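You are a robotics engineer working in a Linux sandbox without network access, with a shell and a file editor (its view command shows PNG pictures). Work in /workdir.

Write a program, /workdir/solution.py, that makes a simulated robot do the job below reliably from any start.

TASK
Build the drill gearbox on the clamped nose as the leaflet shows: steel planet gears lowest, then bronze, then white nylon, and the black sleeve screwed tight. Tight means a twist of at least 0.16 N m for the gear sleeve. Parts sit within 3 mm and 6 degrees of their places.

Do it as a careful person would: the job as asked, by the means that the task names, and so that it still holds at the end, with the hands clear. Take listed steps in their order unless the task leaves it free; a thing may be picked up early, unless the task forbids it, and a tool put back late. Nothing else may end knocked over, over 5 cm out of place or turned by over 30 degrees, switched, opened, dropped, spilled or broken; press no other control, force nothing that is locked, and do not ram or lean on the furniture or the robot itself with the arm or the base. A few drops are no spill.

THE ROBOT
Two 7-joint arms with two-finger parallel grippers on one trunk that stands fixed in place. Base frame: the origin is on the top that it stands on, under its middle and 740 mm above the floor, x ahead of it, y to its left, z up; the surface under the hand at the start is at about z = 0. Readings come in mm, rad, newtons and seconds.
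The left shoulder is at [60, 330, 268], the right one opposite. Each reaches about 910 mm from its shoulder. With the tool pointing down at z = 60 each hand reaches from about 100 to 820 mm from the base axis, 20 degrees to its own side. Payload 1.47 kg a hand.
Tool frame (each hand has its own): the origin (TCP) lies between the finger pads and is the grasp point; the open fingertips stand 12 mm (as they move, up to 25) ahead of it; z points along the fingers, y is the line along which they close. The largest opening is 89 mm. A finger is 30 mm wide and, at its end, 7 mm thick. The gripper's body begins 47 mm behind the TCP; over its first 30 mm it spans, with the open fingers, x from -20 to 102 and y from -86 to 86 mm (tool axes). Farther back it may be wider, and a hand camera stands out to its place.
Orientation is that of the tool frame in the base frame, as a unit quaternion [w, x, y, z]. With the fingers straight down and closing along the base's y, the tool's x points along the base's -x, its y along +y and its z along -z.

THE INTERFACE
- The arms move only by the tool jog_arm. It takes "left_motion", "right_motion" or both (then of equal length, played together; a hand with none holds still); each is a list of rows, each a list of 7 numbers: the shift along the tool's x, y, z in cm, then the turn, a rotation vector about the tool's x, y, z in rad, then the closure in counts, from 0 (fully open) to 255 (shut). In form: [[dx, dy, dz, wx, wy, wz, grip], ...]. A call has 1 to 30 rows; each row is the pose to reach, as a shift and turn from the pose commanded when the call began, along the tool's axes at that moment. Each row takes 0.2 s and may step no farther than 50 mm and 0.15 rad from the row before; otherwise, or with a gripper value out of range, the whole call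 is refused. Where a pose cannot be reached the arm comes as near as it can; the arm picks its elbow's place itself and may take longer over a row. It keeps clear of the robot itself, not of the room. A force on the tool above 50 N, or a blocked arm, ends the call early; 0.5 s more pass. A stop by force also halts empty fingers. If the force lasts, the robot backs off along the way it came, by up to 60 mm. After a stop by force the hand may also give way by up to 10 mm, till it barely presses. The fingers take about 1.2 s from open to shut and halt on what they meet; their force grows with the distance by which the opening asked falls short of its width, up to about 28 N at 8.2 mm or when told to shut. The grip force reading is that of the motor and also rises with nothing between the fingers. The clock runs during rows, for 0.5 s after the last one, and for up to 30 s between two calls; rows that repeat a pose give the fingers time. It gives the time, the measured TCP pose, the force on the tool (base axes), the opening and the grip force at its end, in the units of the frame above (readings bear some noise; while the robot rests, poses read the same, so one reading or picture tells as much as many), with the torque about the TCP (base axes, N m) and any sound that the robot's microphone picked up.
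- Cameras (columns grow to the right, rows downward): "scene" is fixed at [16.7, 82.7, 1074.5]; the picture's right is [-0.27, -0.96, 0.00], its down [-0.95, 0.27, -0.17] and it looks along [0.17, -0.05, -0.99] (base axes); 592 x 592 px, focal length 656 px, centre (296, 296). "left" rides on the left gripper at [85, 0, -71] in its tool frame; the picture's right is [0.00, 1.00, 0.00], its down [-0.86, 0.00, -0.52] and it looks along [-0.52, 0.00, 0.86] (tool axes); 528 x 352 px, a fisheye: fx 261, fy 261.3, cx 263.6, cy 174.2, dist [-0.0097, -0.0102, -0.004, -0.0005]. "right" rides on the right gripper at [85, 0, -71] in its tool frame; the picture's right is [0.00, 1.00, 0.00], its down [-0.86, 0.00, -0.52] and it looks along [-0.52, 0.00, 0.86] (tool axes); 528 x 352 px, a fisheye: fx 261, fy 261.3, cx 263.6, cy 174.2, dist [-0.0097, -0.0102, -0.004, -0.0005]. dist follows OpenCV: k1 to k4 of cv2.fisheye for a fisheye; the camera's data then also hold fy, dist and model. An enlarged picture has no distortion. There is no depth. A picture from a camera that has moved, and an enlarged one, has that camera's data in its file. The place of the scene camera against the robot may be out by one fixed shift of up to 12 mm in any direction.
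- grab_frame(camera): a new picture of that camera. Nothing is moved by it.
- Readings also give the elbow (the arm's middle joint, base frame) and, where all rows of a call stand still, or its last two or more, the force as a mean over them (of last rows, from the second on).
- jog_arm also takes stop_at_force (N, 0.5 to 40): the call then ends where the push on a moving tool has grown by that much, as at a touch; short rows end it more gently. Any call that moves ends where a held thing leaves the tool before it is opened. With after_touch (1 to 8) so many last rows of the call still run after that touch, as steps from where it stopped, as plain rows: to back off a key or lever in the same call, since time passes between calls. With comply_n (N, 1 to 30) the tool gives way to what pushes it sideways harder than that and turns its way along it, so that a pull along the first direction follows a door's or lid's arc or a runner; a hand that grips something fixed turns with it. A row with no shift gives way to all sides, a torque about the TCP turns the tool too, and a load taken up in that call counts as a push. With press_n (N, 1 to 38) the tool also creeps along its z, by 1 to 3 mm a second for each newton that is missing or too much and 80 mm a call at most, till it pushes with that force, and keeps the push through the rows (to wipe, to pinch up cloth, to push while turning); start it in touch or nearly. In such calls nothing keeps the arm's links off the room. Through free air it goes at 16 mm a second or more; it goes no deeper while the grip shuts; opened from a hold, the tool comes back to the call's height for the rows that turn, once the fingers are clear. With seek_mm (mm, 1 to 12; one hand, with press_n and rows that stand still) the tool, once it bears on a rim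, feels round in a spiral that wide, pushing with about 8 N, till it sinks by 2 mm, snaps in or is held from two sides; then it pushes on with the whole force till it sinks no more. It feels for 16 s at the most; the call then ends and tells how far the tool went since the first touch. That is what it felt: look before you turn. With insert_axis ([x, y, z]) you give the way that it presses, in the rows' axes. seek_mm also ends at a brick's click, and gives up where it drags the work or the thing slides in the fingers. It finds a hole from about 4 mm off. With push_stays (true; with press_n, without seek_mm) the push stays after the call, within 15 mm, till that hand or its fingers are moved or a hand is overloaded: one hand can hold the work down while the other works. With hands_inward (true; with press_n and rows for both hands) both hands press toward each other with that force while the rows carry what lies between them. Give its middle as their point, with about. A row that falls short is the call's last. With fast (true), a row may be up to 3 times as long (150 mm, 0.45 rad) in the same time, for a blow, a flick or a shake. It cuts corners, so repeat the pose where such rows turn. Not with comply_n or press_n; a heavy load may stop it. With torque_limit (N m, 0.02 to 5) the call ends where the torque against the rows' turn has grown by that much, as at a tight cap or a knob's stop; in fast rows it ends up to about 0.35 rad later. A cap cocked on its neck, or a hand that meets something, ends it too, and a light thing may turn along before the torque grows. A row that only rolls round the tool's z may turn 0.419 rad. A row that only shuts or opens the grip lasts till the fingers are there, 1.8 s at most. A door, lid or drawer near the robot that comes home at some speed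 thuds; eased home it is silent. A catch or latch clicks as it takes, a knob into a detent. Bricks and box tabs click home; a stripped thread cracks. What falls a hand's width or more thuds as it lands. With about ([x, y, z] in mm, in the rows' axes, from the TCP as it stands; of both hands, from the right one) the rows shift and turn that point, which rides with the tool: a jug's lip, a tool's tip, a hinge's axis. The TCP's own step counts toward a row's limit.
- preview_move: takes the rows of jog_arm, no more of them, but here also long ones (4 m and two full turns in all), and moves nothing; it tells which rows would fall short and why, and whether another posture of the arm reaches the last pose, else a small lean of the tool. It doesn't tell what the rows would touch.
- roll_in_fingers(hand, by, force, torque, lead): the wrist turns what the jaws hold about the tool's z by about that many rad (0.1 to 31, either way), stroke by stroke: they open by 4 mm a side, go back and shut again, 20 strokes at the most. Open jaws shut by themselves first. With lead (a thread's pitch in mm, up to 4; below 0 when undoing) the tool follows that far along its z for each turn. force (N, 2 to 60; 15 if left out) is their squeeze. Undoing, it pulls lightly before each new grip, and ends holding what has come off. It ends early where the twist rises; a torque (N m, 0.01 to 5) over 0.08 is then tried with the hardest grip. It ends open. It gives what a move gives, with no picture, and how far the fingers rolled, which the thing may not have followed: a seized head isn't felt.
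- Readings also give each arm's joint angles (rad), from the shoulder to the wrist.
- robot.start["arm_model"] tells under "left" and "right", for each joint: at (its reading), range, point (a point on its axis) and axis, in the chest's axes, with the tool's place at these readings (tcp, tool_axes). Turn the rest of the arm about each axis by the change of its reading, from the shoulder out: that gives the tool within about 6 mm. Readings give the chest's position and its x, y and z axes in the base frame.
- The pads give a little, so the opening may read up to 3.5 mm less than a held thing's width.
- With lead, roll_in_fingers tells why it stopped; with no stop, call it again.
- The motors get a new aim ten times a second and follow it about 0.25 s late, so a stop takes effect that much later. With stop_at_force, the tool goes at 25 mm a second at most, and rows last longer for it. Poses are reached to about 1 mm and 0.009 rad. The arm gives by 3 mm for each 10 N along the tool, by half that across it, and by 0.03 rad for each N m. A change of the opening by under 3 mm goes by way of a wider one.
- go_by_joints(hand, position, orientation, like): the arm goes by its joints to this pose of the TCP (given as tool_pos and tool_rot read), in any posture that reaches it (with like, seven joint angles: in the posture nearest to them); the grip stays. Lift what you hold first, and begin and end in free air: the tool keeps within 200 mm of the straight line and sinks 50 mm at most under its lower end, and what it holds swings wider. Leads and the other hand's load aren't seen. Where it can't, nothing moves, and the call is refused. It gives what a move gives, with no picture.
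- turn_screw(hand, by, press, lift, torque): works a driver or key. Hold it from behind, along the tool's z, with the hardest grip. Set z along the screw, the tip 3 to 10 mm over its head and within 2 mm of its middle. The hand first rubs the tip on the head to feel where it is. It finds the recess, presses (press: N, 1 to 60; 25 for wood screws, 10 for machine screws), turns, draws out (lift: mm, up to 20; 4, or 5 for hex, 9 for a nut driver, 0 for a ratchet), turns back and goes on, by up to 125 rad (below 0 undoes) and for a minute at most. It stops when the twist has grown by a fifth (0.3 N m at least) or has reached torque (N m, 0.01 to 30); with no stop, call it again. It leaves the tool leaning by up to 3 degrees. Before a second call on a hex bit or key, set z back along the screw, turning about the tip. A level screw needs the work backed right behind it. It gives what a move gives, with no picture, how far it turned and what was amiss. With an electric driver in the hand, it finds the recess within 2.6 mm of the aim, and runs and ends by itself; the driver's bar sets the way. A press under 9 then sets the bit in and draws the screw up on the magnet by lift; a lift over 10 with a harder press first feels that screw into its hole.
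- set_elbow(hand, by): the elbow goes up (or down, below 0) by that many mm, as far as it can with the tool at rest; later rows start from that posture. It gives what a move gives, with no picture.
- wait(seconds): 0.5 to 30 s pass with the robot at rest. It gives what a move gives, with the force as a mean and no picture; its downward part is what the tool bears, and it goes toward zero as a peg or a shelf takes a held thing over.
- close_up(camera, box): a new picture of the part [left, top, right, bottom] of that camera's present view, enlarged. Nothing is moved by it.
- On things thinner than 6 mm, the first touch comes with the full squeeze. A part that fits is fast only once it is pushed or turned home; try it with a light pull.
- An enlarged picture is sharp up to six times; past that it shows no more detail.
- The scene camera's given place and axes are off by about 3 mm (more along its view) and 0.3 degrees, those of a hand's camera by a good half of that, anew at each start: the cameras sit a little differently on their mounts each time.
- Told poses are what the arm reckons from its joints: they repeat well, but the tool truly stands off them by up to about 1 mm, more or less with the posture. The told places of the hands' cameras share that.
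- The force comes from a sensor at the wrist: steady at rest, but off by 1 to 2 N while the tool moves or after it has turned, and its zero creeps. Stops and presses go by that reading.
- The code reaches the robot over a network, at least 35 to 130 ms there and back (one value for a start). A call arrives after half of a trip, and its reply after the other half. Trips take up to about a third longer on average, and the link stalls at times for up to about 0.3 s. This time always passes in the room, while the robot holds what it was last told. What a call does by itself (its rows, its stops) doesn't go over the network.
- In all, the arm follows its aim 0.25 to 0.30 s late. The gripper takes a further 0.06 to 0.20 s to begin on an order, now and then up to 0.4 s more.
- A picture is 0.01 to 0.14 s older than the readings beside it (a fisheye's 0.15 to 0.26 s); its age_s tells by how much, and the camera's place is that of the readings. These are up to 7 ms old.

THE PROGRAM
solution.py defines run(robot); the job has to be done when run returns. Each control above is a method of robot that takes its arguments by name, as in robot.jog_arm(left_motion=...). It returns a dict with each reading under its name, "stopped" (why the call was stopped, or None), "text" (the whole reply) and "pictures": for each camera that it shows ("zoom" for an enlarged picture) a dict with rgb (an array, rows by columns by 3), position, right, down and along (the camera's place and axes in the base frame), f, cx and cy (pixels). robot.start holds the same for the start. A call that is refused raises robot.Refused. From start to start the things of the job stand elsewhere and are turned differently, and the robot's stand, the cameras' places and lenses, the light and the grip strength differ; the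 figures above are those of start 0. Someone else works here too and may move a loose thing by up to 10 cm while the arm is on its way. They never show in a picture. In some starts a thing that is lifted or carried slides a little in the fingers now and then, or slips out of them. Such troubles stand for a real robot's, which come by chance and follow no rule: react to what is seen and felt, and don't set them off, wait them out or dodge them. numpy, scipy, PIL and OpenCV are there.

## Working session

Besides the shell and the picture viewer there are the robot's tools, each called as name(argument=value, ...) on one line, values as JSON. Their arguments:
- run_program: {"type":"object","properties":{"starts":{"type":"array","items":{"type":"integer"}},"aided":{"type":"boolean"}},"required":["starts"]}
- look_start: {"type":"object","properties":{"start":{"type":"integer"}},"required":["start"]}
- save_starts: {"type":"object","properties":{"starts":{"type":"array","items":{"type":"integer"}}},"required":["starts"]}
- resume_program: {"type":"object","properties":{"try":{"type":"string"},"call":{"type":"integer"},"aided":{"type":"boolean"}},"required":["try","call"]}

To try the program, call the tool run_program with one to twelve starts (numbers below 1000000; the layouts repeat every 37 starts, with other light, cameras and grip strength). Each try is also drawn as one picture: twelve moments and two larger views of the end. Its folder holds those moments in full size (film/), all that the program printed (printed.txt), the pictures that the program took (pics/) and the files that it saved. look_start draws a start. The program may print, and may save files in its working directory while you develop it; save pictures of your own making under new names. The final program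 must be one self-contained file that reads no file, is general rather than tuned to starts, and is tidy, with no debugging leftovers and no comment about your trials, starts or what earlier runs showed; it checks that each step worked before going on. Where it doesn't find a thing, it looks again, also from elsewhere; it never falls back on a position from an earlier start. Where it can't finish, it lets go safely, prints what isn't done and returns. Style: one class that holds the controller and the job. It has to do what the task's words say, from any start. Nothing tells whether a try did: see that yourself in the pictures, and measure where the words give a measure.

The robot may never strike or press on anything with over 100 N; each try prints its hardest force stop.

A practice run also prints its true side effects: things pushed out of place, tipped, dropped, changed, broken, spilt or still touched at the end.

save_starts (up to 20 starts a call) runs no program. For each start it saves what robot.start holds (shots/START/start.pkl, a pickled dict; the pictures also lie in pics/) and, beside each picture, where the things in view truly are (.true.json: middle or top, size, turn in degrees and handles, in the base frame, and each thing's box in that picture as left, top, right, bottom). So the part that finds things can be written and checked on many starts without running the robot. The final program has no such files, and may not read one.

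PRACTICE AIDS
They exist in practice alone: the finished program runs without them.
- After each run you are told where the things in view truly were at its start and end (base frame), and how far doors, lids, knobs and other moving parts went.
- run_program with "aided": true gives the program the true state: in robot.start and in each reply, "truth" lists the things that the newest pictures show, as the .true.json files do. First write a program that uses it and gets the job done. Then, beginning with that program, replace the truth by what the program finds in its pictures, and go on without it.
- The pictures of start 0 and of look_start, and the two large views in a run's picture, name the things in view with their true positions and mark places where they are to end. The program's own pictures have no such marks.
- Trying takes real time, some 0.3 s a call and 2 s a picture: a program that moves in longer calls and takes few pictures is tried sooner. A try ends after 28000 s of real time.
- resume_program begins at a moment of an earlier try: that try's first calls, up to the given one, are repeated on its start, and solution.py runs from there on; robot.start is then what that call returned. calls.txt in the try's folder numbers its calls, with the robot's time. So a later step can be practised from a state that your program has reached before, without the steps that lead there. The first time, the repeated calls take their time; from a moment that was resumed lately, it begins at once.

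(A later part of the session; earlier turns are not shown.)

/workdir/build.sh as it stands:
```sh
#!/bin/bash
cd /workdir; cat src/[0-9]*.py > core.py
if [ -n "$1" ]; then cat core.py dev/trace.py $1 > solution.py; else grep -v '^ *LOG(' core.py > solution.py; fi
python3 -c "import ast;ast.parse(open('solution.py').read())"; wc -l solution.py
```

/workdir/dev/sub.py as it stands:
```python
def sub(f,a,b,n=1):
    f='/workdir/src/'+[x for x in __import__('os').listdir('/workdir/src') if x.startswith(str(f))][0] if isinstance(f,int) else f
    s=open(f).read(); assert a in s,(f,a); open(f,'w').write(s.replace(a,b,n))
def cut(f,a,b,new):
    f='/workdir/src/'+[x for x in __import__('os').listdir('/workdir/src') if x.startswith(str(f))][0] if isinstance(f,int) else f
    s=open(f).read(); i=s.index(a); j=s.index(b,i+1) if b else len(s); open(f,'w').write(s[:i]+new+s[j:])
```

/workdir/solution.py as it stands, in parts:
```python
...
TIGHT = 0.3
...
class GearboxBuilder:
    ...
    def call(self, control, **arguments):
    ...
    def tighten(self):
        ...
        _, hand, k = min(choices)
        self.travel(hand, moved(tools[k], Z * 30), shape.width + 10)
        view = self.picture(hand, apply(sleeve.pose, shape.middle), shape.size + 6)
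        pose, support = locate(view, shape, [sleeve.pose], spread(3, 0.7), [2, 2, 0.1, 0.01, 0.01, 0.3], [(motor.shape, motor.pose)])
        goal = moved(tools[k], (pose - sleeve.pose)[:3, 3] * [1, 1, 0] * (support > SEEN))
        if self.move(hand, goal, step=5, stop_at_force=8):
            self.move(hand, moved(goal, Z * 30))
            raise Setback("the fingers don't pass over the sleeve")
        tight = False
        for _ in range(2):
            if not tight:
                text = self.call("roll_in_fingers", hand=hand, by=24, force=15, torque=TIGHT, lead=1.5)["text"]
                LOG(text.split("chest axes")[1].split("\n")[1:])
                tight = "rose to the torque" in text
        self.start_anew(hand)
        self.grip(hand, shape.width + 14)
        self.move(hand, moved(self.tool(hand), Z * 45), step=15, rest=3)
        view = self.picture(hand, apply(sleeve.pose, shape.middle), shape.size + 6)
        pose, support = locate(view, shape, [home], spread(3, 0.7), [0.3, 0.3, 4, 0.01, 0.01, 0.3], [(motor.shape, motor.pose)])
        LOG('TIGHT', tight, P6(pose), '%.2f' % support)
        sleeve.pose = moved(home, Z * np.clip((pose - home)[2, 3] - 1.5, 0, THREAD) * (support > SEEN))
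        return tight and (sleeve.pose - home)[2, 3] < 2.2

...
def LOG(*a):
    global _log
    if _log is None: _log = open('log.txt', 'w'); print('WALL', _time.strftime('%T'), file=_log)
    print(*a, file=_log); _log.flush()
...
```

```bash
cd /workdir; cat src/1_geometry.py src/2_shapes.py
```

```text
"""Builds the drill gearbox on the clamped nose.

The hand cameras survey the bench, and every part is found by matching the edges of its shape.
Each part is then gripped, measured in the fingers, lowered onto its place under a force guard
and checked there. Lengths are in mm, angles in rad; a pose is a 4 x 4 matrix in the base frame.
"""
import re
from functools import lru_cache, partial
from itertools import product
from types import SimpleNamespace

import cv2
import numpy as np
from scipy import ndimage
from scipy.linalg import block_diag
from scipy.optimize import linear_sum_assignment
from scipy.sparse.csgraph import dijkstra
from scipy.spatial.distance import cdist
from scipy.spatial.transform import Rotation

X, Y, Z = np.eye(3)
HANDS = ("left", "right")
Setback = RuntimeError
TROUBLES = (Setback, ValueError, LookupError)


# ---------------------------------------------------------------- poses

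def frame(position=(0, 0, 0), turn=(0, 0, 0)):
    """The pose (or poses) with this position and this rotation vector."""
    position, turn = np.broadcast_arrays(np.asarray(position, float), np.asarray(turn, float))
    pose = np.zeros(position.shape[:-1] + (4, 4))
    rotation = Rotation.from_rotvec(turn.reshape(-1, 3).copy()).as_matrix()
    pose[..., :3, :3] = rotation.reshape(pose[..., :3, :3].shape)
    pose[..., :3, 3] = position
    pose[..., 3, 3] = 1
    return pose


def spin(axis, angle):
    """The pose (or poses) turned by an angle about an axis through the origin."""
    return frame(turn=np.multiply.outer(angle, axis))


def inverse(pose):
    return np.linalg.inv(pose)


def apply(pose, points):
    """Points given in the frame of one pose, in the base frame."""
    return points @ pose[:3, :3].T + pose[:3, 3]


def turn_of(pose):
    """The rotation vector of a pose (or poses)."""
    return Rotation.from_matrix(pose[..., :3, :3]).as_rotvec()


def moved(pose, shift, turn=(0, 0, 0), about=None):
    """A pose shifted along the base axes and turned about a point, by default its own origin."""
    about = pose[:3, 3] if about is None else about
    return frame(about + shift, turn) @ frame(-about) @ pose


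def length(vectors):
    return np.linalg.norm(vectors, axis=-1)


def unit(vectors):
    return vectors / np.maximum(length(vectors), 1e-9)[..., None]


def wrap(angle):
    return (angle + np.pi) % (2 * np.pi) - np.pi


def tilt_of(pose):
    """The angle between a pose's z axis and the vertical."""
    return np.arccos(np.clip(pose[..., 2, 2], -1, 1))


def leaning(pose, other):
    """The shortest turn that takes one pose's z axis to another's."""
    hinge = np.cross(pose[:3, 2], other[:3, 2])
    return unit(hinge) * np.arctan2(length(hinge), pose[:3, 2] @ other[:3, 2])


def alike(pose, other, shift, turn):
    """Whether two poses differ by less than a shift and a turn."""
    change = inverse(pose) @ other
    return length(change[:3, 3]) < shift and length(turn_of(change)) < turn


def lowest(poses, points):
    """The height of the lowest of some points that ride on a pose (or on each of some poses)."""
    return (poses[..., 2, :3] @ points.T).min(-1) + poses[..., 2, 3]


def among(thing, things):
    return any(thing is other for other in things)


def compass(count):
    """Evenly spaced angles round the circle."""
    return np.arange(count) * 2 * np.pi / count


def on_circle(radius, angle):
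    return np.stack([radius * np.cos(angle), radius * np.sin(angle), 0 * angle], -1)


def between(start, end, step=40, swing=0.13):
    """Poses on the straight way from one pose to another, without the first."""
    shift, turn = end[:3, 3] - start[:3, 3], turn_of(end @ inverse(start))
    count = int(max(length(shift) / step, length(turn) / swing)) + 1
    return [moved(start, shift * k / count, turn * k / count) for k in range(1, count + 1)]


# ---------------------------------------------------------------- shapes

def tube(radius, bottom, top, hole=0.0, at=(0, 0), edges="tbs", teeth=0):
    """An upright cylinder. Its edges that show: t(op), b(ottom), s(ides), r(ibs), and T and B of its hole."""
    wall = rim = on_circle(radius, compass(48))
    if teeth:
        angle = (compass(teeth)[:, None] + 2 * np.pi / teeth * np.array([-0.372, -0.155, 0.155, 0.372])).ravel()
        wall, rim = on_circle(radius - 0.8, angle), on_circle(radius - np.tile([1.6, 0, 0, 1.6], teeth), angle)
    rims = [rim, on_circle(hole, compass(48))] if hole else [rim]
    return SimpleNamespace(row=[*at[:2], (bottom + top) / 2, radius, radius, (top - bottom) / 2, radius, hole or -1e3],
                           wall=wall + [*at[:2], 0], rims=[rim + [*at[:2], 0] for rim in rims], bottom=bottom, top=top, edges=edges)


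def brick(xs, ys, zs, edges="tbs"):
    """A box between these limits."""
    limits = np.sort([xs, ys, zs], axis=1)
    rim = np.array([[xs[i], ys[j], 0.0] for i, j in ((0, 0), (1, 0), (1, 1), (0, 1))])
    return SimpleNamespace(row=[*limits.mean(1), *np.ptp(limits, axis=1) / 2, 1e3, -1e3],
                           wall=rim, rims=[rim], bottom=limits[2, 0], top=limits[2, 1], edges=edges)


def trace(rim, spacing):
    """Evenly spaced points along a closed polygon, and its direction at each."""
    sides = np.roll(rim, -1, 0) - rim
    ends = np.cumsum(length(sides))
    count = max(6, int(ends[-1] / spacing))
    along = (np.arange(count) + 0.5) * ends[-1] / count
    side = np.searchsorted(ends, along)
    direction = unit(sides)[side]
    return rim[side] + sides[side] - direction * (ends[side] - along)[:, None], direction


def skin(solids, spacing):
    """Points on the walls of solids."""
    points = []
    for solid in solids:
        rim = trace(solid.wall, spacing)[0]
        rim = np.vstack([rim, solid.wall]) if len(solid.wall) == 4 else rim
        levels = np.linspace(solid.bottom, solid.top, int((solid.top - solid.bottom) / spacing) + 2)
        points += [rim + Z * level for level in levels]
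    return np.vstack(points)


def make_shape(solids, folds=0, rough=None, low=False, **facts):
    """A shape that looks the same so many times in a turn (0: it is round); rough is its look from afar.
    Parts may stand on one that is low."""
    points = skin(solids, 6)
    middle = Z * (points[:, 2].min() + points[:, 2].max()) / 2
    return SimpleNamespace(solids=solids, rows=np.array([solid.row for solid in solids]), skin=points,
                           folds=folds, rough=rough, low=low, traced={}, middle=middle, size=length(points - middle).max(), **facts)


def distance(shape, pose, points):
    """How far points are from a shape at least; below 0 inside it."""
    rows = shape.rows
    local = apply(inverse(pose), points)[..., None, :] - rows[:, :3]
    beyond = np.abs(local) - rows[:, 3:6]
    box = length(np.maximum(beyond, 0)) + np.minimum(beyond.max(-1), 0)
    radial = length(local[..., :2])
    return np.maximum(box, np.maximum(radial - rows[:, 6], rows[:, 7] - radial)).min(-1)


def hidden(shape, pose, points, eye, slack):
    """Which points the shape, shrunk by slack, hides from an eye; the eye's own housing doesn't count."""
    rows, into = shape.rows, inverse(pose)
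    start = apply(into, points)
    ray = (apply(into, eye) - start)[:, None] + 1e-9
    start = start[:, None] - rows[:, :3]
    half = np.maximum(rows[:, 3:6] - slack, 0.01) * np.sign(ray)
    enter = np.maximum(((-half - start) / ray).max(-1), 0)
    leave = np.minimum(((half - start) / ray).min(-1), 1 - 40 / length(ray))
    start, ray = start[..., :2], ray[..., :2]
    nearest = np.clip(-(start * ray).sum(-1) / (ray * ray).sum(-1), enter, leave)
    closest, first, last = (length(start + ray * t[..., None]) for t in (nearest, enter, leave))
    walled = (closest < rows[:, 6] - slack) & (np.maximum(first, last) > rows[:, 7] + slack)
    return ((enter < leave) & walled).any(-1)


def plate(bottom, top):
    """A planet carrier's plate with its three pins."""
    solids = [tube(19.17, bottom, top - 0.65), tube(18.25, top - 0.65, top, edges="")]
    for place in PINS:
        solids += [tube(2.5, top, top + 7.5, at=place, edges="ts"), tube(1.2, top + 7.5, top + 8.95, at=place, edges="t")]
    return solids


def plate_top(shape):
    """The level on which the gears of a spindle or a carrier lie."""
    return shape.solids[2].top


def upended(shape, pose):
    """The pose in which a shape fills the same place the other way up."""
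    return pose @ frame(2 * shape.middle, X * np.pi)


def part(solids, width, hold, bite, entry, enough, dip=0.0, **facts):
    """A part, upright on its underside. The fingers close on it to width, at the level hold, with their
    tips bite beyond that, and dip more unless they touch down first. It meets its mate entry above
    its seat, and may be let go enough above it."""
    return make_shape(solids, width=width, hold=hold, bite=bite, entry=entry, enough=enough, dip=dip, **facts)


POST = -80 * X
PINS = on_circle(13.27, compass(3))
SHAPES = {
    "gear": part([tube(7.96, 0, 9, hole=2.7, teeth=18, edges="tT")], 14, 6.8, 3.6, 8.6, 5.5, folds=18, low=True,
                 rough=make_shape([tube(7.2, 0, 9, hole=2.7, edges="tbsTB")])),
    "carrier": part([tube(6, 0, 9.6, edges="b"), *plate(9.6, 12.9)], 38, 11.3, 4, 9, 5.5, folds=3,
                    rough=make_shape([tube(6, 0, 9.6, edges="b"), tube(19, 9.6, 12.6)])),
    "spindle": part([tube(6, 0, 40, edges="bs"), *plate(40, 44.4)], 38, 42, 6, 40, 32, folds=3,
                    rough=make_shape([tube(6, 0, 40, edges="bs"), tube(19, 40, 44.1)])),
    "ring": part([tube(24.65, 0, 41.2, hole=20.5, edges="bsB"), tube(24.6, 41.2, 43, hole=22.95, edges="tT")], 49, 33, 10, 40, 3),
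    "washer": part([tube(22, 0, 1.2, hole=8, edges="tT")], 44, 0.6, -2, 2, 7.5, dip=5.4),
    "motor": part([tube(6, 0, 10, edges=""), tube(24.6, 10, 13, edges="bs"), tube(23.5, 13, 14, edges="t"),
                   tube(18.75, 14, 28, edges="bs"), tube(19, 28, 56.2), tube(18.75, 56.2, 69.8, edges="ts"),
                   tube(16.65, 69.8, 71.6, edges="t"), tube(6.6, 71.6, 74.3, edges="t"),
                   tube(14, 71.6, 76, hole=12, edges="")], 38, 50, 11, 10, 2),
    "sleeve": part([tube(28.8, 0, 55, hole=25, edges="bsB"), tube(28.5, 55, 57.8, hole=19.4, edges="tT")], 57.5, 54, 4, 118, 12),
    "nose": make_shape([tube(23.9, 59.8, 62, hole=8.28, edges="tT"), tube(24.9, 51.4, 59.8, hole=6.17, edges="T"),
                        tube(28.35, 46, 51.4), tube(24.2, 13, 36, edges="s"), tube(17, 0, 46, edges="")]),
    "clamp": make_shape([brick((-34, 34), (-34, 34), (0, 12.5)), brick((-12, 12), (-58, 58), (0, 3.5), edges="t"),
                         *(tube(4.8, 3.5, 7, at=(0, y), edges="t") for y in (-46, 46)), tube(24, 12.5, 36, edges=""),
                         brick((-30, -24), (-6, 6), (20, 33), edges=""), tube(25, 36, 62, edges="")], folds=2, low=True),
    "block": make_shape([brick((-109, 109), (-109, 29), (0, 12)), tube(13, 12, 25.3, edges=""),
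                         tube(6, 25.3, 29.5, edges=""), tube(13, 12, 55, hole=7, at=POST, edges="tsT"),
                         tube(13, 12, 24, hole=7, at=(-80, -80), edges="tT"), tube(13, 12, 24, hole=7, at=(0, -80), edges="tT"),
                         tube(16, 12, 24.5, hole=7.3, at=(80, -40), edges="tT")], folds=1, low=True),
    "tray": make_shape([brick((-90, 90), (-55, 55), (0, 28))]),
    "leaflet": make_shape([brick((-3, 200), (-216, 216), (0, 330))]),
}
WASHER_HOLE = make_shape([tube(22, 0, 1.2, hole=8, edges="T")], entry=2)
END_MARKS = {"ring": make_shape([tube(24.65, 0, 41.2, hole=20.5, edges="t"), tube(24.6, 41.2, 43, hole=22.95, edges="T")]),
             "sleeve": make_shape([tube(28.8, 0, 55, hole=25, edges="B"), tube(28.5, 55, 57.8, hole=19.4, edges="T")])}
GEAR_ON_EDGE = make_shape([tube(7.96, 0, 9, hole=2.7, teeth=18, edges="tbrTB")], folds=18, rough=make_shape(
    [tube(7.4, 0, 9, hole=2.7, edges="tbs"), *(tube(0.2, 1, 8, at=at, edges="s") for at in on_circle(7.5, compass(12)))]))
CARRIER_ON_PINS = make_shape([tube(4.4, 0, 0.6, edges="b"), tube(6.6, 0.6, 9, teeth=15, edges="b"), tube(19.17, 9.6, 12.25)],
                             folds=15, rough=make_shape([tube(5.8, 0, 9.6, edges="b"), tube(19, 9.6, 12.6)]))
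TRUNK = make_shape([tube(53, 0, 45, edges=""), brick((-36, 36), (-36, 36), (45, 90)), brick((-110, 73), (-27, 27), (82, 108)),
                    tube(38, 82, 112, at=(-75, 0))])
FAR_SIDE = 650
POLE = np.linspace([-5, 0, 100], [-135, 0, 700], 30)
ARM_FOOT = make_shape([tube(63.5, 0, 9), tube(50, 9, 330), brick((-100, -40), (-30, 30), (0, 60))])
ARM_HULL = make_shape([tube(66, 0, 155, at=(18, 0)), tube(69.5, 0, 155, at=(-30, 0)), tube(56, 155, 330)])


def fingertip(width):
    """How far the fingertips stand ahead of the TCP at an opening."""
    return np.interp(width, [13, 25, 38, 44, 57, 68.8, 88.8], [25.4, 25.2, 24.3, 23.7, 21.7, 19, 12.3])


def closure(width):
    """The gripper's order for an opening."""
    return float(np.interp(width, [-0.8, 8.1, 18.9, 36.6, 54, 72.2, 88.8], [255, 230, 200, 150, 100, 50, 0]))


@lru_cache(maxsize=None)
def gripper(width):
    """The hand with its camera in the tool frame, at an opening in whole mm."""
    tip, pad = fingertip(width), width / 2
    knuckle = np.interp(width, [16, 38, 57, 89], [59, 68, 76, 86])
    fingers, body = [], []
    for side in (-1, 1):
        fingers += [brick((-15, 15), (side * pad, side * (pad + thick)), (tip - back - 12, tip - back))
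                    for back, thick in ((0, 8.5), (12, 11), (24, 14))]
        body += [brick((-14, 14), (side * pad, side * (pad + 20)), (-50, tip - 36)),
                 brick((-8, 8), (side * pad, side * (pad + 18 + knuckle) / 2), (-60, tip - 48)),
                 brick((-8, 8), (side * 45, side * knuckle), (-80, tip - 58))]
    body += [brick((-24, 24), (-52, 52), (-80, -47)), brick((-32, 32), (-52, 52), (-120, -80)),
             brick((-38, 38), (-50, 50), (-160, -120)), tube(42, -250, -160),
             brick((-46, -32), (-22, 22), (-120, -77)), brick((72, 103), (-15, 15), (-101, -62)),
             brick((36, 80), (-7, 7), (-126, -88))]
    shape = make_shape(fingers + body)
    shape.skin = np.vstack([skin(fingers, 4), skin(body, 12)])
    shape.corners = skin(fingers + body, 100)
    shape.coarse = np.vstack([skin(fingers, 13), skin(body, 30)])
    return shape
```

```bash
cd /workdir; cat src/4_vision.py; cat dev/trace.py
```

```text
# ---------------------------------------------------------------- seeing

CAMERA = frame((85, 0, -71)) @ spin(Y, -0.5421) @ spin(Z, np.pi / 2)
BODY_MARGIN = 8
WAY_MARGIN = 14


def make_view(picture, tool, correction, width):
    """A picture with its camera's data, the tool's pose and the fingers' opening."""
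    axes = np.array([picture["right"], picture["down"], picture["along"]])
    return SimpleNamespace(rgb=np.float32(picture["rgb"]), eye=picture["position"] + correction, axes=axes,
                           f=picture["f"], centre=np.array([picture["cx"], picture["cy"]]) - 0.5,
                           tool=tool, hand=gripper(round(width)), fields={})


def project(view, points):
    local = (points - view.eye) @ view.axes.T
    return local[..., :2] / np.maximum(local[..., 2:], 1) * view.f + view.centre


def scale_at(view, point):
    """Pixels to a millimetre at a point."""
    return view.f / max((point - view.eye) @ view.axes[2], 1)


def in_picture(view, pixels, border=2):
    return ((pixels > border) & (pixels < np.array(view.rgb.shape[1::-1]) - 1 - border)).all(-1)


def pick_pixels(image, pixels):
    """An image's values at pixels; beyond it, those at its border."""
    columns, rows = (np.clip(pixels[..., k] + 0.5, 0, image.shape[1 - k] - 1).astype(np.int32) for k in (0, 1))
    return image[rows, columns]


def edge_field(view, blur):
    """For each pixel, the edge's direction (its doubled angle, as a complex number), long where it is distinct."""
    blur = 1.4 ** max(round(np.log(blur) / np.log(1.4)), -1)
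    if blur not in view.fields:
        tone = cv2.GaussianBlur(np.log(view.rgb + 20), (0, 0), blur)
        across, down = (cv2.Sobel(tone, cv2.CV_32F, 1 - k, k, scale=np.hypot(blur, 1) / 8) for k in (0, 1))
        xx, yy, xy = ((a * b).sum(-1) for a, b in ((across, across), (down, down), (across, down)))
        field = (xx - yy + 2j * xy) / (xx + yy + 0.06 ** 2)
        view.fields[blur] = np.pad(field[1:-1, 1:-1], 1).astype(np.complex64)
    return view.fields[blur]


def busy_at(view, points):
    """Whether a view has sharp edges about each of some points."""
    scale = scale_at(view, points.reshape(-1, 3).mean(0))
    edges = np.float32(np.abs(edge_field(view, 0.8 * scale)) > 0.6)
    return pick_pixels(cv2.blur(edges, (round(4.5 * scale),) * 2), project(view, points)) > 0.25


def rim_points(shape, spacing):
    """Points on the shape's top and bottom edges, with the edges' directions."""
    if spacing not in shape.traced:
        lines = [np.hstack(trace(rim + Z * level, spacing)) for solid in shape.solids
                 for mark, level in (("t", solid.top), ("b", solid.bottom)) for rim, marks in zip(solid.rims, (mark, mark.upper()))
                 if marks in solid.edges]
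        for solid in (solid for solid in shape.solids if "r" in solid.edges):
            lines += [np.hstack([solid.rims[0] + Z * level, np.tile(Z, (len(solid.rims[0]), 1))])
                      for level in np.linspace(solid.bottom, solid.top, 5)[1:-1]]
        shape.traced[spacing] = np.vstack([np.zeros((0, 6)), *lines])
    return shape.traced[spacing]


def outline(view, shape, pose, spacing, blockers=()):
    """The points of a shape's edges that a view shows, and each edge's normal in the picture."""
    eye = apply(inverse(pose), view.eye)
    lines = [rim_points(shape, spacing)]
    for solid in shape.solids:
        if "s" in solid.edges:
            rays = (solid.rims[0] - eye) @ [1, 1j, 0]
            bearings = np.angle(rays / rays.mean())
            count = int((solid.top - solid.bottom) / spacing) + 1
            levels = solid.bottom + (np.arange(count) + 0.5) * (solid.top - solid.bottom) / count
            if np.ptp(bearings) < 2:
                lines += [np.column_stack([np.tile(solid.rims[0][k, :2], (count, 1)), levels, np.tile(Z, (count, 1))])
                          for k in (bearings.argmin(), bearings.argmax())]
    lines = np.vstack(lines)
    points, directions = apply(pose, lines[:, :3]), lines[:, 3:] @ pose[:3, :3].T
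    pixels = project(view, points)
    tangents = project(view, points + 0.1 * directions) - pixels
    seen = ~hidden(shape, pose, points, view.eye, 0.15) & (length(tangents) > 0.025 * scale_at(view, pose[:3, 3]))
    for other, place in blockers:
        seen[seen] = ~hidden(other, place, points[seen], view.eye, 0.15)
    return points[seen], unit(tangents[seen]) @ [[0, -1], [1, 0]]


def scan(view, shape, pose, shifts, grain, blockers=()):
    """How well a shape's edges match a view, for each shift of its pose; grain is the misfit borne, in mm."""
    points, normals = outline(view, shape, pose, max(round(shape.size / 7, 1), 0.8), blockers)
    field = edge_field(view, grain * scale_at(view, pose[:3, 3]))
    local = np.float32((points - view.eye) @ view.axes.T) + np.float32(shifts @ view.axes.T)[:, None]
    pixels = local[..., :2] / local[..., 2:] * np.float32(view.f) + np.float32(view.centre)
    return (pick_pixels(field, pixels) @ np.complex64((normals @ [1, -1j]) ** 2)).real / max(len(points), 20)


def edge_offsets(view, points, normals, reach):
    """How far along its normal the picture's edge lies from each point (mm), how that changes as the
    point moves, how distinct the edge is, and toward which side it gets darker."""
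    local = (points - view.eye) @ view.axes.T
    scale = view.f / local[:, 2]
    span = max(reach * scale.mean(), 1.5)
    blur = max(0.6, round(span / 6))
    if ("smooth", blur) not in view.fields:
        view.fields["smooth", blur] = cv2.GaussianBlur(view.rgb, (0, 0), blur)
    step = span / 8
    offsets = np.arange(-10, 11) * step
    pixels = project(view, points)
    grid = np.float32(pixels[:, None] + normals[:, None] * offsets[:, None])
    lead = np.float32(normals[:, None] * max(step, 0.7))
    ahead, behind = (cv2.remap(view.fields["smooth", blur], grid + sign * lead, None, cv2.INTER_LINEAR) for sign in (1, -1))
    contrast = length(ahead - behind) / np.sqrt(length(ahead + behind) + 60)
    agreement = (pick_pixels(edge_field(view, blur), grid) * (normals @ [1, -1j])[:, None] ** 2).real
    before, here, after = contrast[:, :-2], contrast[:, 1:-1], contrast[:, 2:]
    merit = (here > before) * (here >= after) * np.maximum(agreement[:, 1:-1], 0) * np.sqrt(here) / (1 + (offsets[1:-1] / span) ** 2)
    best = (np.arange(len(points)), merit.argmax(1))
    peak = 0.5 * (before - after)[best] / np.minimum((before - 2 * here + after)[best], -1e-6)
    distinct = (merit[best] > 0) * np.maximum(agreement[:, 1:-1][best], 0) * in_picture(view, pixels, span + 2)
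    slopes = np.column_stack([normals, -(normals * local[:, :2]).sum(1) / local[:, 2]]) @ view.axes
    darker = ((behind - ahead).sum(-1) / (behind + ahead + 1).sum(-1))[:, 1:-1][best]
    return (offsets[1:-1][best[1]] + np.clip(peak, -1, 1) * step) / scale, slopes, distinct, np.tanh(6 * darker) / scale


def refine(views, shape, pose, doubt, reaches, blockers=(), basis=np.eye(3), expected=None):
    """Fits a shape's pose to the edges in views. Returns it with the share of its edges that are there;
    edges that all run one way count for little.

    doubt is how far it may be from the expected pose: three shifts and three turns, along the axes of
    basis. Bright faces bleed a little into dark ones; by how much is fitted along with the pose.
    """
    expected = pose if expected is None else expected
    axes = block_diag(basis, basis, 1)
    stiffness = axes @ np.diag(1 / np.square([*doubt, 0.3])) @ axes.T
    support = 0.0
    for reach in reaches:
        middle, rows = apply(pose, shape.middle), []
        for view in views:
            points, normals = outline(view, shape, pose, max(round(shape.size / 25, 1), 0.3), [*blockers, (view.hand, view.tool)])
            if len(points):
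                offsets, slopes, distinct, darker = edge_offsets(view, points, normals, reach)
                rows.append(np.column_stack([slopes, np.cross(points - middle, slopes), darker, offsets, distinct]))
        if not rows:
            return pose, 0.0
        slopes, offsets, distinct = np.hsplit(np.vstack(rows), [7, 8])
        noise = max(reach / 4, 0.6 / scale_at(views[0], middle))
        gone = np.array([*(middle - apply(expected, shape.middle)), *leaning(expected, pose), 0])
        step = np.zeros((7, 1))
        for widen in (4, 2, 1, 1):
            weights = distinct / (1 + ((offsets - slopes @ step) / (noise * widen)) ** 2)
            pull = slopes.T * weights.T * 60 / max(len(slopes), 60) / noise ** 2
            step = np.linalg.solve(pull @ slopes + stiffness, pull @ offsets - stiffness @ gone[:, None])
        pose = moved(pose, step[:3, 0], step[3:6, 0], middle)
        varied = min(12 * np.linalg.eigvalsh(slopes[:, :3].T @ slopes[:, :3])[1] / len(slopes), 1)
        support = float(varied * (np.minimum(2 * distinct, 1) * (np.abs(offsets - slopes @ step) < 2 * noise)).sum() / max(len(slopes), 60))
    return pose, support


def spread(reach, step, across=X, along=Y):
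    """Shifts on a square grid."""
    ticks = np.arange(-int(reach / step), int(reach / step) + 1) * step
    return (ticks[:, None, None] * across + ticks[:, None] * along).reshape(-1, 3)


def best_match(view, shape, poses, shifts, grain, blockers=()):
    """The best of some poses at the best of some shifts, with its score."""
    scores = np.array([scan(view, shape, pose, shifts, grain, blockers) for pose in poses])
    which, where = np.unravel_index(scores.argmax(), scores.shape)
    return moved(poses[which], shifts[where]), float(scores.max())


def looks(shape, pose):
    """The shape by which a part in a pose is made out, and the simpler one by which it is first looked for."""
    if shape is SHAPES["gear"] and abs(pose[2, 2]) < 0.4:
        shape = GEAR_ON_EDGE
    elif shape is SHAPES["carrier"] and pose[2, 2] < -0.7:
        shape = CARRIER_ON_PINS
    return shape, shape.rough or shape


def locate(view, shape, guesses, shifts, doubt, blockers=(), basis=np.eye(3)):
    """Finds a shape in a close view near one of some poses. Returns its pose and the share of its edges seen."""
    cover = [*blockers, (view.hand, view.tool)]
    shape, rough = looks(shape, guesses[0])
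    pose, _ = best_match(view, rough, guesses, shifts, 0.7, cover)
    reaches = (2, 1.2, 0.7, 0.4, 0.3)
    if shape is GEAR_ON_EDGE:
        swung = [moved(pose, [0, 0, 0], Z * swing, apply(pose, shape.middle)) for swing in np.arange(-0.3, 0.31, 0.06)]
        pose, _ = best_match(view, rough, swung, spread(1.5, 0.5), 0.4, cover)
    if shape.folds > 2:
        toothed = shape.folds > 3
        count, grain = (6, 0.25) if toothed else (20, 0.6)
        turned = pose @ spin(Z, compass(count) / shape.folds)
        pose, _ = best_match(view, shape, turned, spread(5 * grain, grain, *view.axes[:2]), grain, cover)
        reaches = (0.5, 0.4, 0.3, 0.2) if toothed else reaches
    return refine([view], shape, pose, doubt, reaches, blockers, basis, guesses[0])


# ---------------------------------------------------------------- maps of the bench

CELL = 4
BENCH = np.stack(np.meshgrid(np.arange(-160.0, 720, CELL), np.arange(-720.0, 720, CELL), 0, indexing="ij"), -1)[:, :, 0]


def cover(wanted, reach, least):
    """The middles of patches of the bench that take in its wanted cells, but for those with fewer than least."""
    wanted, spots, side = wanted.copy(), [], 2 * round(reach / CELL) + 1

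    def around(cell):
        return np.abs(BENCH - cell).max(-1) < side * CELL / 2

    while wanted.any():
        counts = cv2.boxFilter(np.float32(wanted), -1, (side, side), normalize=False, borderType=cv2.BORDER_CONSTANT)
        first = around(BENCH[wanted][BENCH[wanted][:, 1].argmin()])
        patch = wanted & around(BENCH[first][counts[first].argmax()])
        cells = BENCH[patch]
        if len(cells) >= least:
            spots.append(cells[length(cells - (cells.min(0) + cells.max(0)) / 2).argmin()])
        wanted &= ~patch
    return spots


def wooden(rgb):
    red, green, blue = np.moveaxis(rgb, -1, 0)
    return (red > 1.12 * green) & (red < 1.6 * green) & (green > 1.22 * blue)


def pad(mask, reach):
    """A mask grown by so many cells (or shrunk, below 0)."""
    return ndimage.distance_transform_edt(~mask) <= reach if reach > 0 else ndimage.distance_transform_edt(mask) > -reach


def hull_of_largest(mask):
    labels = ndimage.label(mask)[0]
    largest = labels == np.bincount(labels[mask], minlength=1).argmax()
    corners = cv2.convexHull(np.argwhere(largest)[:, ::-1].astype(np.int32))
    return cv2.fillConvexPoly(np.zeros(mask.shape, np.uint8), corners, 1) > 0


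def rectangles(votes, xs, ys, margins, turn):
    """Poses at which a rectangle with these limits holds votes above 0, and its margins along x and y hold
    votes below 0, with a score up to 1. It is turned by no more than turn. The best come first."""
    ticks = np.arange(-240.0, 241, CELL)
    grid = np.stack(np.meshgrid(ticks, ticks, 0, indexing="ij"), -1)[:, :, 0]
    angles, scores = np.arange(-turn, turn, 0.025), []
    for angle in angles:
        x, y = np.moveaxis(apply(spin(Z, -angle), grid)[..., :2], -1, 0)
        inside = (x > xs[0]) & (x < xs[1]) & (y > ys[0]) & (y < ys[1])
        beside = ~inside & (x > xs[0] - margins[0]) & (x < xs[1] + margins[1]) & (y > ys[0] - margins[2]) & (y < ys[1] + margins[2])
        scores.append(cv2.filter2D(votes, -1, np.float32(inside / inside.sum() - beside / beside.sum()) / 2, borderType=cv2.BORDER_CONSTANT))
    best, which = np.max(scores, 0), np.argmax(scores, 0)
    peaks = np.argwhere((best == ndimage.maximum_filter(best, round(1.6 * np.ptp(ys) / CELL))) & (best > 0))
    found = [(float(best[i, j]), frame(BENCH[i, j], Z * angles[which[i, j]])) for i, j in peaks]
    return sorted(found, key=lambda pair: -pair[0])


def tilted(kind, tilt, count):
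    """So many poses, all round, of a kind of thing at a tilt on the bench, with its middle over the origin."""
    shape = SHAPES[kind]
    poses = spin(Z, compass(count)) @ spin(Y, tilt) @ frame(-shape.middle)
    return frame(-Z * lowest(poses[0], shape.skin)) @ poses


def upright(kind):
    return [tilted(kind, 0, 1)]


def resting(kind):
    """The ways in which a kind of thing may rest on the bench."""
    return [tilted(kind, *way) for way in RESTS.get(kind, [(0, 1)])]


def propped(kind):
    """The ways in which a kind of thing may lean on something."""
    return [tilted(kind, -tilt, 36) for tilt in np.arange(0.2, 1.5 if kind in ("gear", "ring", "washer") else 3, 0.2)]


def along_rays(view, points, level):
    """The points at a level that a view shows in line with these."""
    rays = points - view.eye
    return view.eye + rays * ((level - view.eye[2]) / rays[..., 2])[..., None]



# ================= development tracing (not part of the final program)
import time as _time, pickle as _pickle
np.set_printoptions(precision=2, suppress=True, linewidth=200)
_log = None
def LOG(*a):
    global _log
    if _log is None: _log = open('log.txt', 'w'); print('WALL', _time.strftime('%T'), file=_log)
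    print(*a, file=_log); _log.flush()
def P6(T):
    if T is None: return 'None'
    return '[%.1f %.1f %.1f|tilt %.1f yaw %.0f]' % (*T[:3, 3], np.degrees(tilt_of(T)), np.degrees(np.arctan2(T[1, 0], T[0, 0])))
_call = GearboxBuilder.call
_T0 = _time.time(); _N = [0]; _spent = {}
def _traced(self, control, **k):
    t = _time.time(); r = _call(self, control, **k); _N[0] += 1; dt = _time.time() - t
    _spent[control] = _spent.get(control, 0) + dt
    if 'truth' in r: self.truth = r['truth']
    if control in ('close_up', 'grab_frame'): return r
    h = k.get('hand') or ('left' if 'left_motion' in k else 'right')
    extra = [l for l in r['text'].split('\n') if not l.startswith(('left_', 'right_', 'clock', 'chest', 'head pan')) and 'joints allow' not in l]
    extra = [l.replace('the force on the tool changed by as much as was asked', 'TOUCH').replace("; the commanded pose now lies on the row's line, as far along as the tool got", '').replace('; the commanded pose is now the measured one', '').replace('every row is in reach', 'ok').replace('(right hand)', '').replace('(left hand)', '') for l in extra]
    rr = self.readings
    LOG('  #%d %s %s n%d %.1fs' % (_N[0], control[:4], h[0], len(k.get(h + '_motion', [])), dt), P6(self.tool(h) @ spin(X, np.pi)), 'F', rr[h + '_wrist_force'], 'Tz', rr[h + '_wrist_torque'][2], 'w', rr[h + '_gripper_width'], rr[h + '_finger_force'], 'q3 %.2f q6 %.2f' % (rr[h + '_joint angles'][2], rr[h + '_joint angles'][5]), extra or '')
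    return r
GearboxBuilder.call = _traced
_picture = GearboxBuilder.picture
def _saved(self, hand, point, radius):
    v = _picture(self, hand, point, radius); v.n = _N[0]
    _pickle.dump(dict(eye=v.eye, axes=v.axes, f=v.f, centre=v.centre, tool=v.tool, width=self.opening(hand), hand=hand, links=v.links, point=point, truth=getattr(self, 'truth', None)), open('v%03d.pkl' % _N[0], 'wb'))
    return v
GearboxBuilder.picture = _saved
KIND = {'output spindle': 'spindle', 'planet carrier': 'carrier', 'ring gear': 'ring', 'thrust washer': 'washer', 'drill motor': 'motor', 'gear sleeve': 'sleeve'}


def dump(b, name):
    _pickle.dump({k: v for k, v in b.__dict__.items() if k not in ('robot', 'readings', 'arms', 'truth', 'survey')} | {'readings': {k: v for k, v in b.readings.items() if k.startswith(('left_', 'right_', 'clock'))}}, open(name + '.pkl', 'wb')); LOG('DUMP', name, _N[0])
_persist = GearboxBuilder.persist
def _persisting(self, action, *a):
    a and dump(self, 's%02d' % (16 - len(self.steps))); t = _time.time(); LOG('STEP', a, [np.average(np.array(g.shades)[:, :2], 0, np.array(g.shades)[:, 2]).round(2).tolist() if g.shades else None for g in self.loose('gear')] if len(self.steps) == 15 else '')
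    try: return _persist(self, action, *a)
    finally: LOG('took %.0f total %.0f clock %.0f' % (_time.time() - t, _time.time() - _T0, self.readings['clock']), {k: round(v) for k, v in _spent.items()})
GearboxBuilder.persist = _persisting
_examine = GearboxBuilder.examine
def _examining(self, *a, **k):
    _examine(self, *a, **k)
    LOG('MISSING', self.missing(), 'total %.0f' % (_time.time() - _T0), 'mount', *self.mount.values(), 'offset', self.offset['left'])
GearboxBuilder.examine = _examining
_plan = GearboxBuilder.plan
def _planning(self, thing, targets, *a):
    t = _time.time(); g = _plan(self, thing, targets, *a)
    LOG('plan', thing.kind, P6(thing.pose), '%.1fs' % (_time.time() - t), g and (g.hand, 'cost %.2f' % g.cost, P6(g.tool @ spin(X, np.pi)), g.opening))
    return g
GearboxBuilder.plan = _planning
def restore(b, path):
    d = _pickle.load(open(path, 'rb')); d.pop('readings', 0); b.__dict__.update(d); b.block = [t for t in b.things if t.kind == 'block'][0]
    for t in b.things + [t for t in b.load.values() if t]: t.shape = SHAPES.get(t.kind, t.shape)
def resumed(robot, path):
    first = _pickle.load(open('/workdir/shots/%d/start.pkl' % (int(path.split('start')[1].split('/')[0]) % 37), 'rb'))
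    now = robot.wait(seconds=0.5)
    robot.start = {**first, **{k: v for k, v in now.items() if k.startswith(('left_', 'right_', 'clock'))}}
    b = GearboxBuilder(robot); restore(b, '/workdir/runs/' + path + '.pkl'); b.survey = lambda: True
    for h in HANDS:
        if not hasattr(b.doubt.get(h), 'shape') or not alike(b.commanded[h], b.tool(h), 2, .02): b.start_anew(h)
        b.parked[h] = limbs(b.arms[h],solve(b.arms[h],parking(b.arms[h],b.swings[0]))[0])[0]
    return b
_nip = GearboxBuilder.best_nip
def _nipping(self, thing):
    t = _time.time(); g = _nip(self, thing)
    LOG('nip', P6(thing.pose), '%.1fs' % (_time.time() - t), g and (g.hand, 'cost %.2f' % g.cost, P6(g.tool @ spin(X, np.pi)), g.opening))
    return g
GearboxBuilder.best_nip = _nipping
```

```bash
cd /workdir; cat > dev/ed.py <<'E'
from sub import *
sub(9,"""        tight = False
        for _ in range(2):
            if not tight:
                text = self.call("roll_in_fingers", hand=hand, by=24, force=15, torque=TIGHT, lead=1.5)["text"]
                LOG(text.split("chest axes")[1].split("\\n")[1:])
                tight = "rose to the torque" in text
""","""        for _ in range(3):
            text = self.call("roll_in_fingers", hand=hand, by=24, force=15, torque=TIGHT, lead=1.5)["text"]
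            LOG(text.split("chest axes")[1].split("\\n")[1:])
            tight = "rose to the torque" in text
            if tight:
                break
""")
E
./py ed.py; ./build.sh; python3 dev/names.py solution.py; python3 -m pyflakes solution.py 2>&1 | head; awk 'length>132{print FILENAME": "FNR": "length}' src/*.py | grep -v LOG | wc -l; grep -n '#' solution.py | grep -v -- '-----' ; grep -n -E "open\(|pickle|LOG|P6|truth|__import__" solution.py; awk 'length>132{print FNR": "$0}' solution.py
```

```text
2081 solution.py
unused []
no such attr set() unused methods set()
python3.13: No module named pyflakes
21
370:         ways = unit(np.vstack([Z, -pose[:3, 2], Z - pose[:3, 2], on_circle(1, compass(8)) + 0.25 * Z, on_circle(1, compass(8)) + 1.2 * Z]))
540:     merit = (here > before) * (here >= after) * np.maximum(agreement[:, 1:-1], 0) * np.sqrt(here) / (1 + (offsets[1:-1] / span) ** 2)
579:         support = float(varied * (np.minimum(2 * distinct, 1) * (np.abs(offsets - slopes @ step) < 2 * noise)).sum() / max(len(slopes), 60))
674:         scores.append(cv2.filter2D(votes, -1, np.float32(inside / inside.sum() - beside / beside.sum()) / 2, borderType=cv2.BORDER_CONSTANT))
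915:             clear = (self.clearance(hand, poses, points) > gap) & (lowest(poses, points) > low) & (self.arm_room(hand, joints) > arm_gap)
990:             self.call("go_by_joints", hand=hand, position=self.readings[f"{hand}_tool_pos"], orientation=self.readings[f"{hand}_tool_rot"],
1063:         tools = frame(point) @ spin(Z, turn) @ spin(Y, slants) @ frame(Z * away) @ spin(Y, -0.27) @ spin(X, np.pi) @ frame(-CAMERA[:3, 3])
1124:             costs += 0.25 * (tools[:, :2, 0] @ unit(target.place - self.nose.pose[:3, 3] * [1, 1, 0] - Z * target.place[2])[:2] + 1) * target.on_pin
1177:             totals = costs[order] + self.effort(hand, joints) + 0.8 * np.maximum(np.abs(lean[hold[order]]) - max(targets[0].tilts), 0)
1266:         unseen = np.any([hidden(*other, apply(thing.pose, shape.skin[::5]), eye, 0) for other in self.blockers(tool[:3, 3], [thing])] or [[0]], 0)
1399:             wide = np.array([across * axes[:, 1] + down * axes[:, 2] for across in (-1, 0, 1) for down in np.arange(-14, 14.1, 0.7)])
1400:             guesses = [moved(expected, [0, 0, 0], axes[:, 1] * swing, pivot) for swing in (0, -0.1, 0.1, -0.2, 0.2, -0.35, 0.35, -0.5, 0.5)]
1575:         middle = along_rays(view, view.eye + np.append((np.array(view.rgb.shape[:2]) / 2 - view.centre) / view.f, 1) @ view.axes, 20)
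1602:         """Things of these kinds, lying in these ways, that a view may show: for each the share of its edges seen, kind, pose and view."""
1649:         twin = any(length(apply(pose, shape.middle) - apply(place, other.middle)) < 11 for other, place in self.blockers(pose[:3, 3], [self.block]))
1662:             if len(visited) < 5 and sighting.kind in self.missing() and all(length(middle - at) > 20 for at in visited) and self.is_new(sighting):
1732:                 pose, support = locate(view, gear.shape, [gear.pose], spread(4, 1), [3, 3, 1, 0.02, 0.02, 0.3], self.blockers(gear.pose[:3, 3], [gear]))
1892:                 other.pose = moved(other.pose, shift * (distance(block.shape, block.pose, apply(other.pose, other.shape.skin)).min() < 2))
1978:         things = sorted(self.loose(kind, metal), key=lambda thing: tilt_of(thing.pose).round(1) + len(thing.failures) - thing.pose[2, 3] / 10)
2034:         pose, support = locate(view, shape, [sleeve.pose], spread(3, 0.7), [2, 2, 0.1, 0.01, 0.01, 0.3], [(motor.shape, motor.pose)])
```

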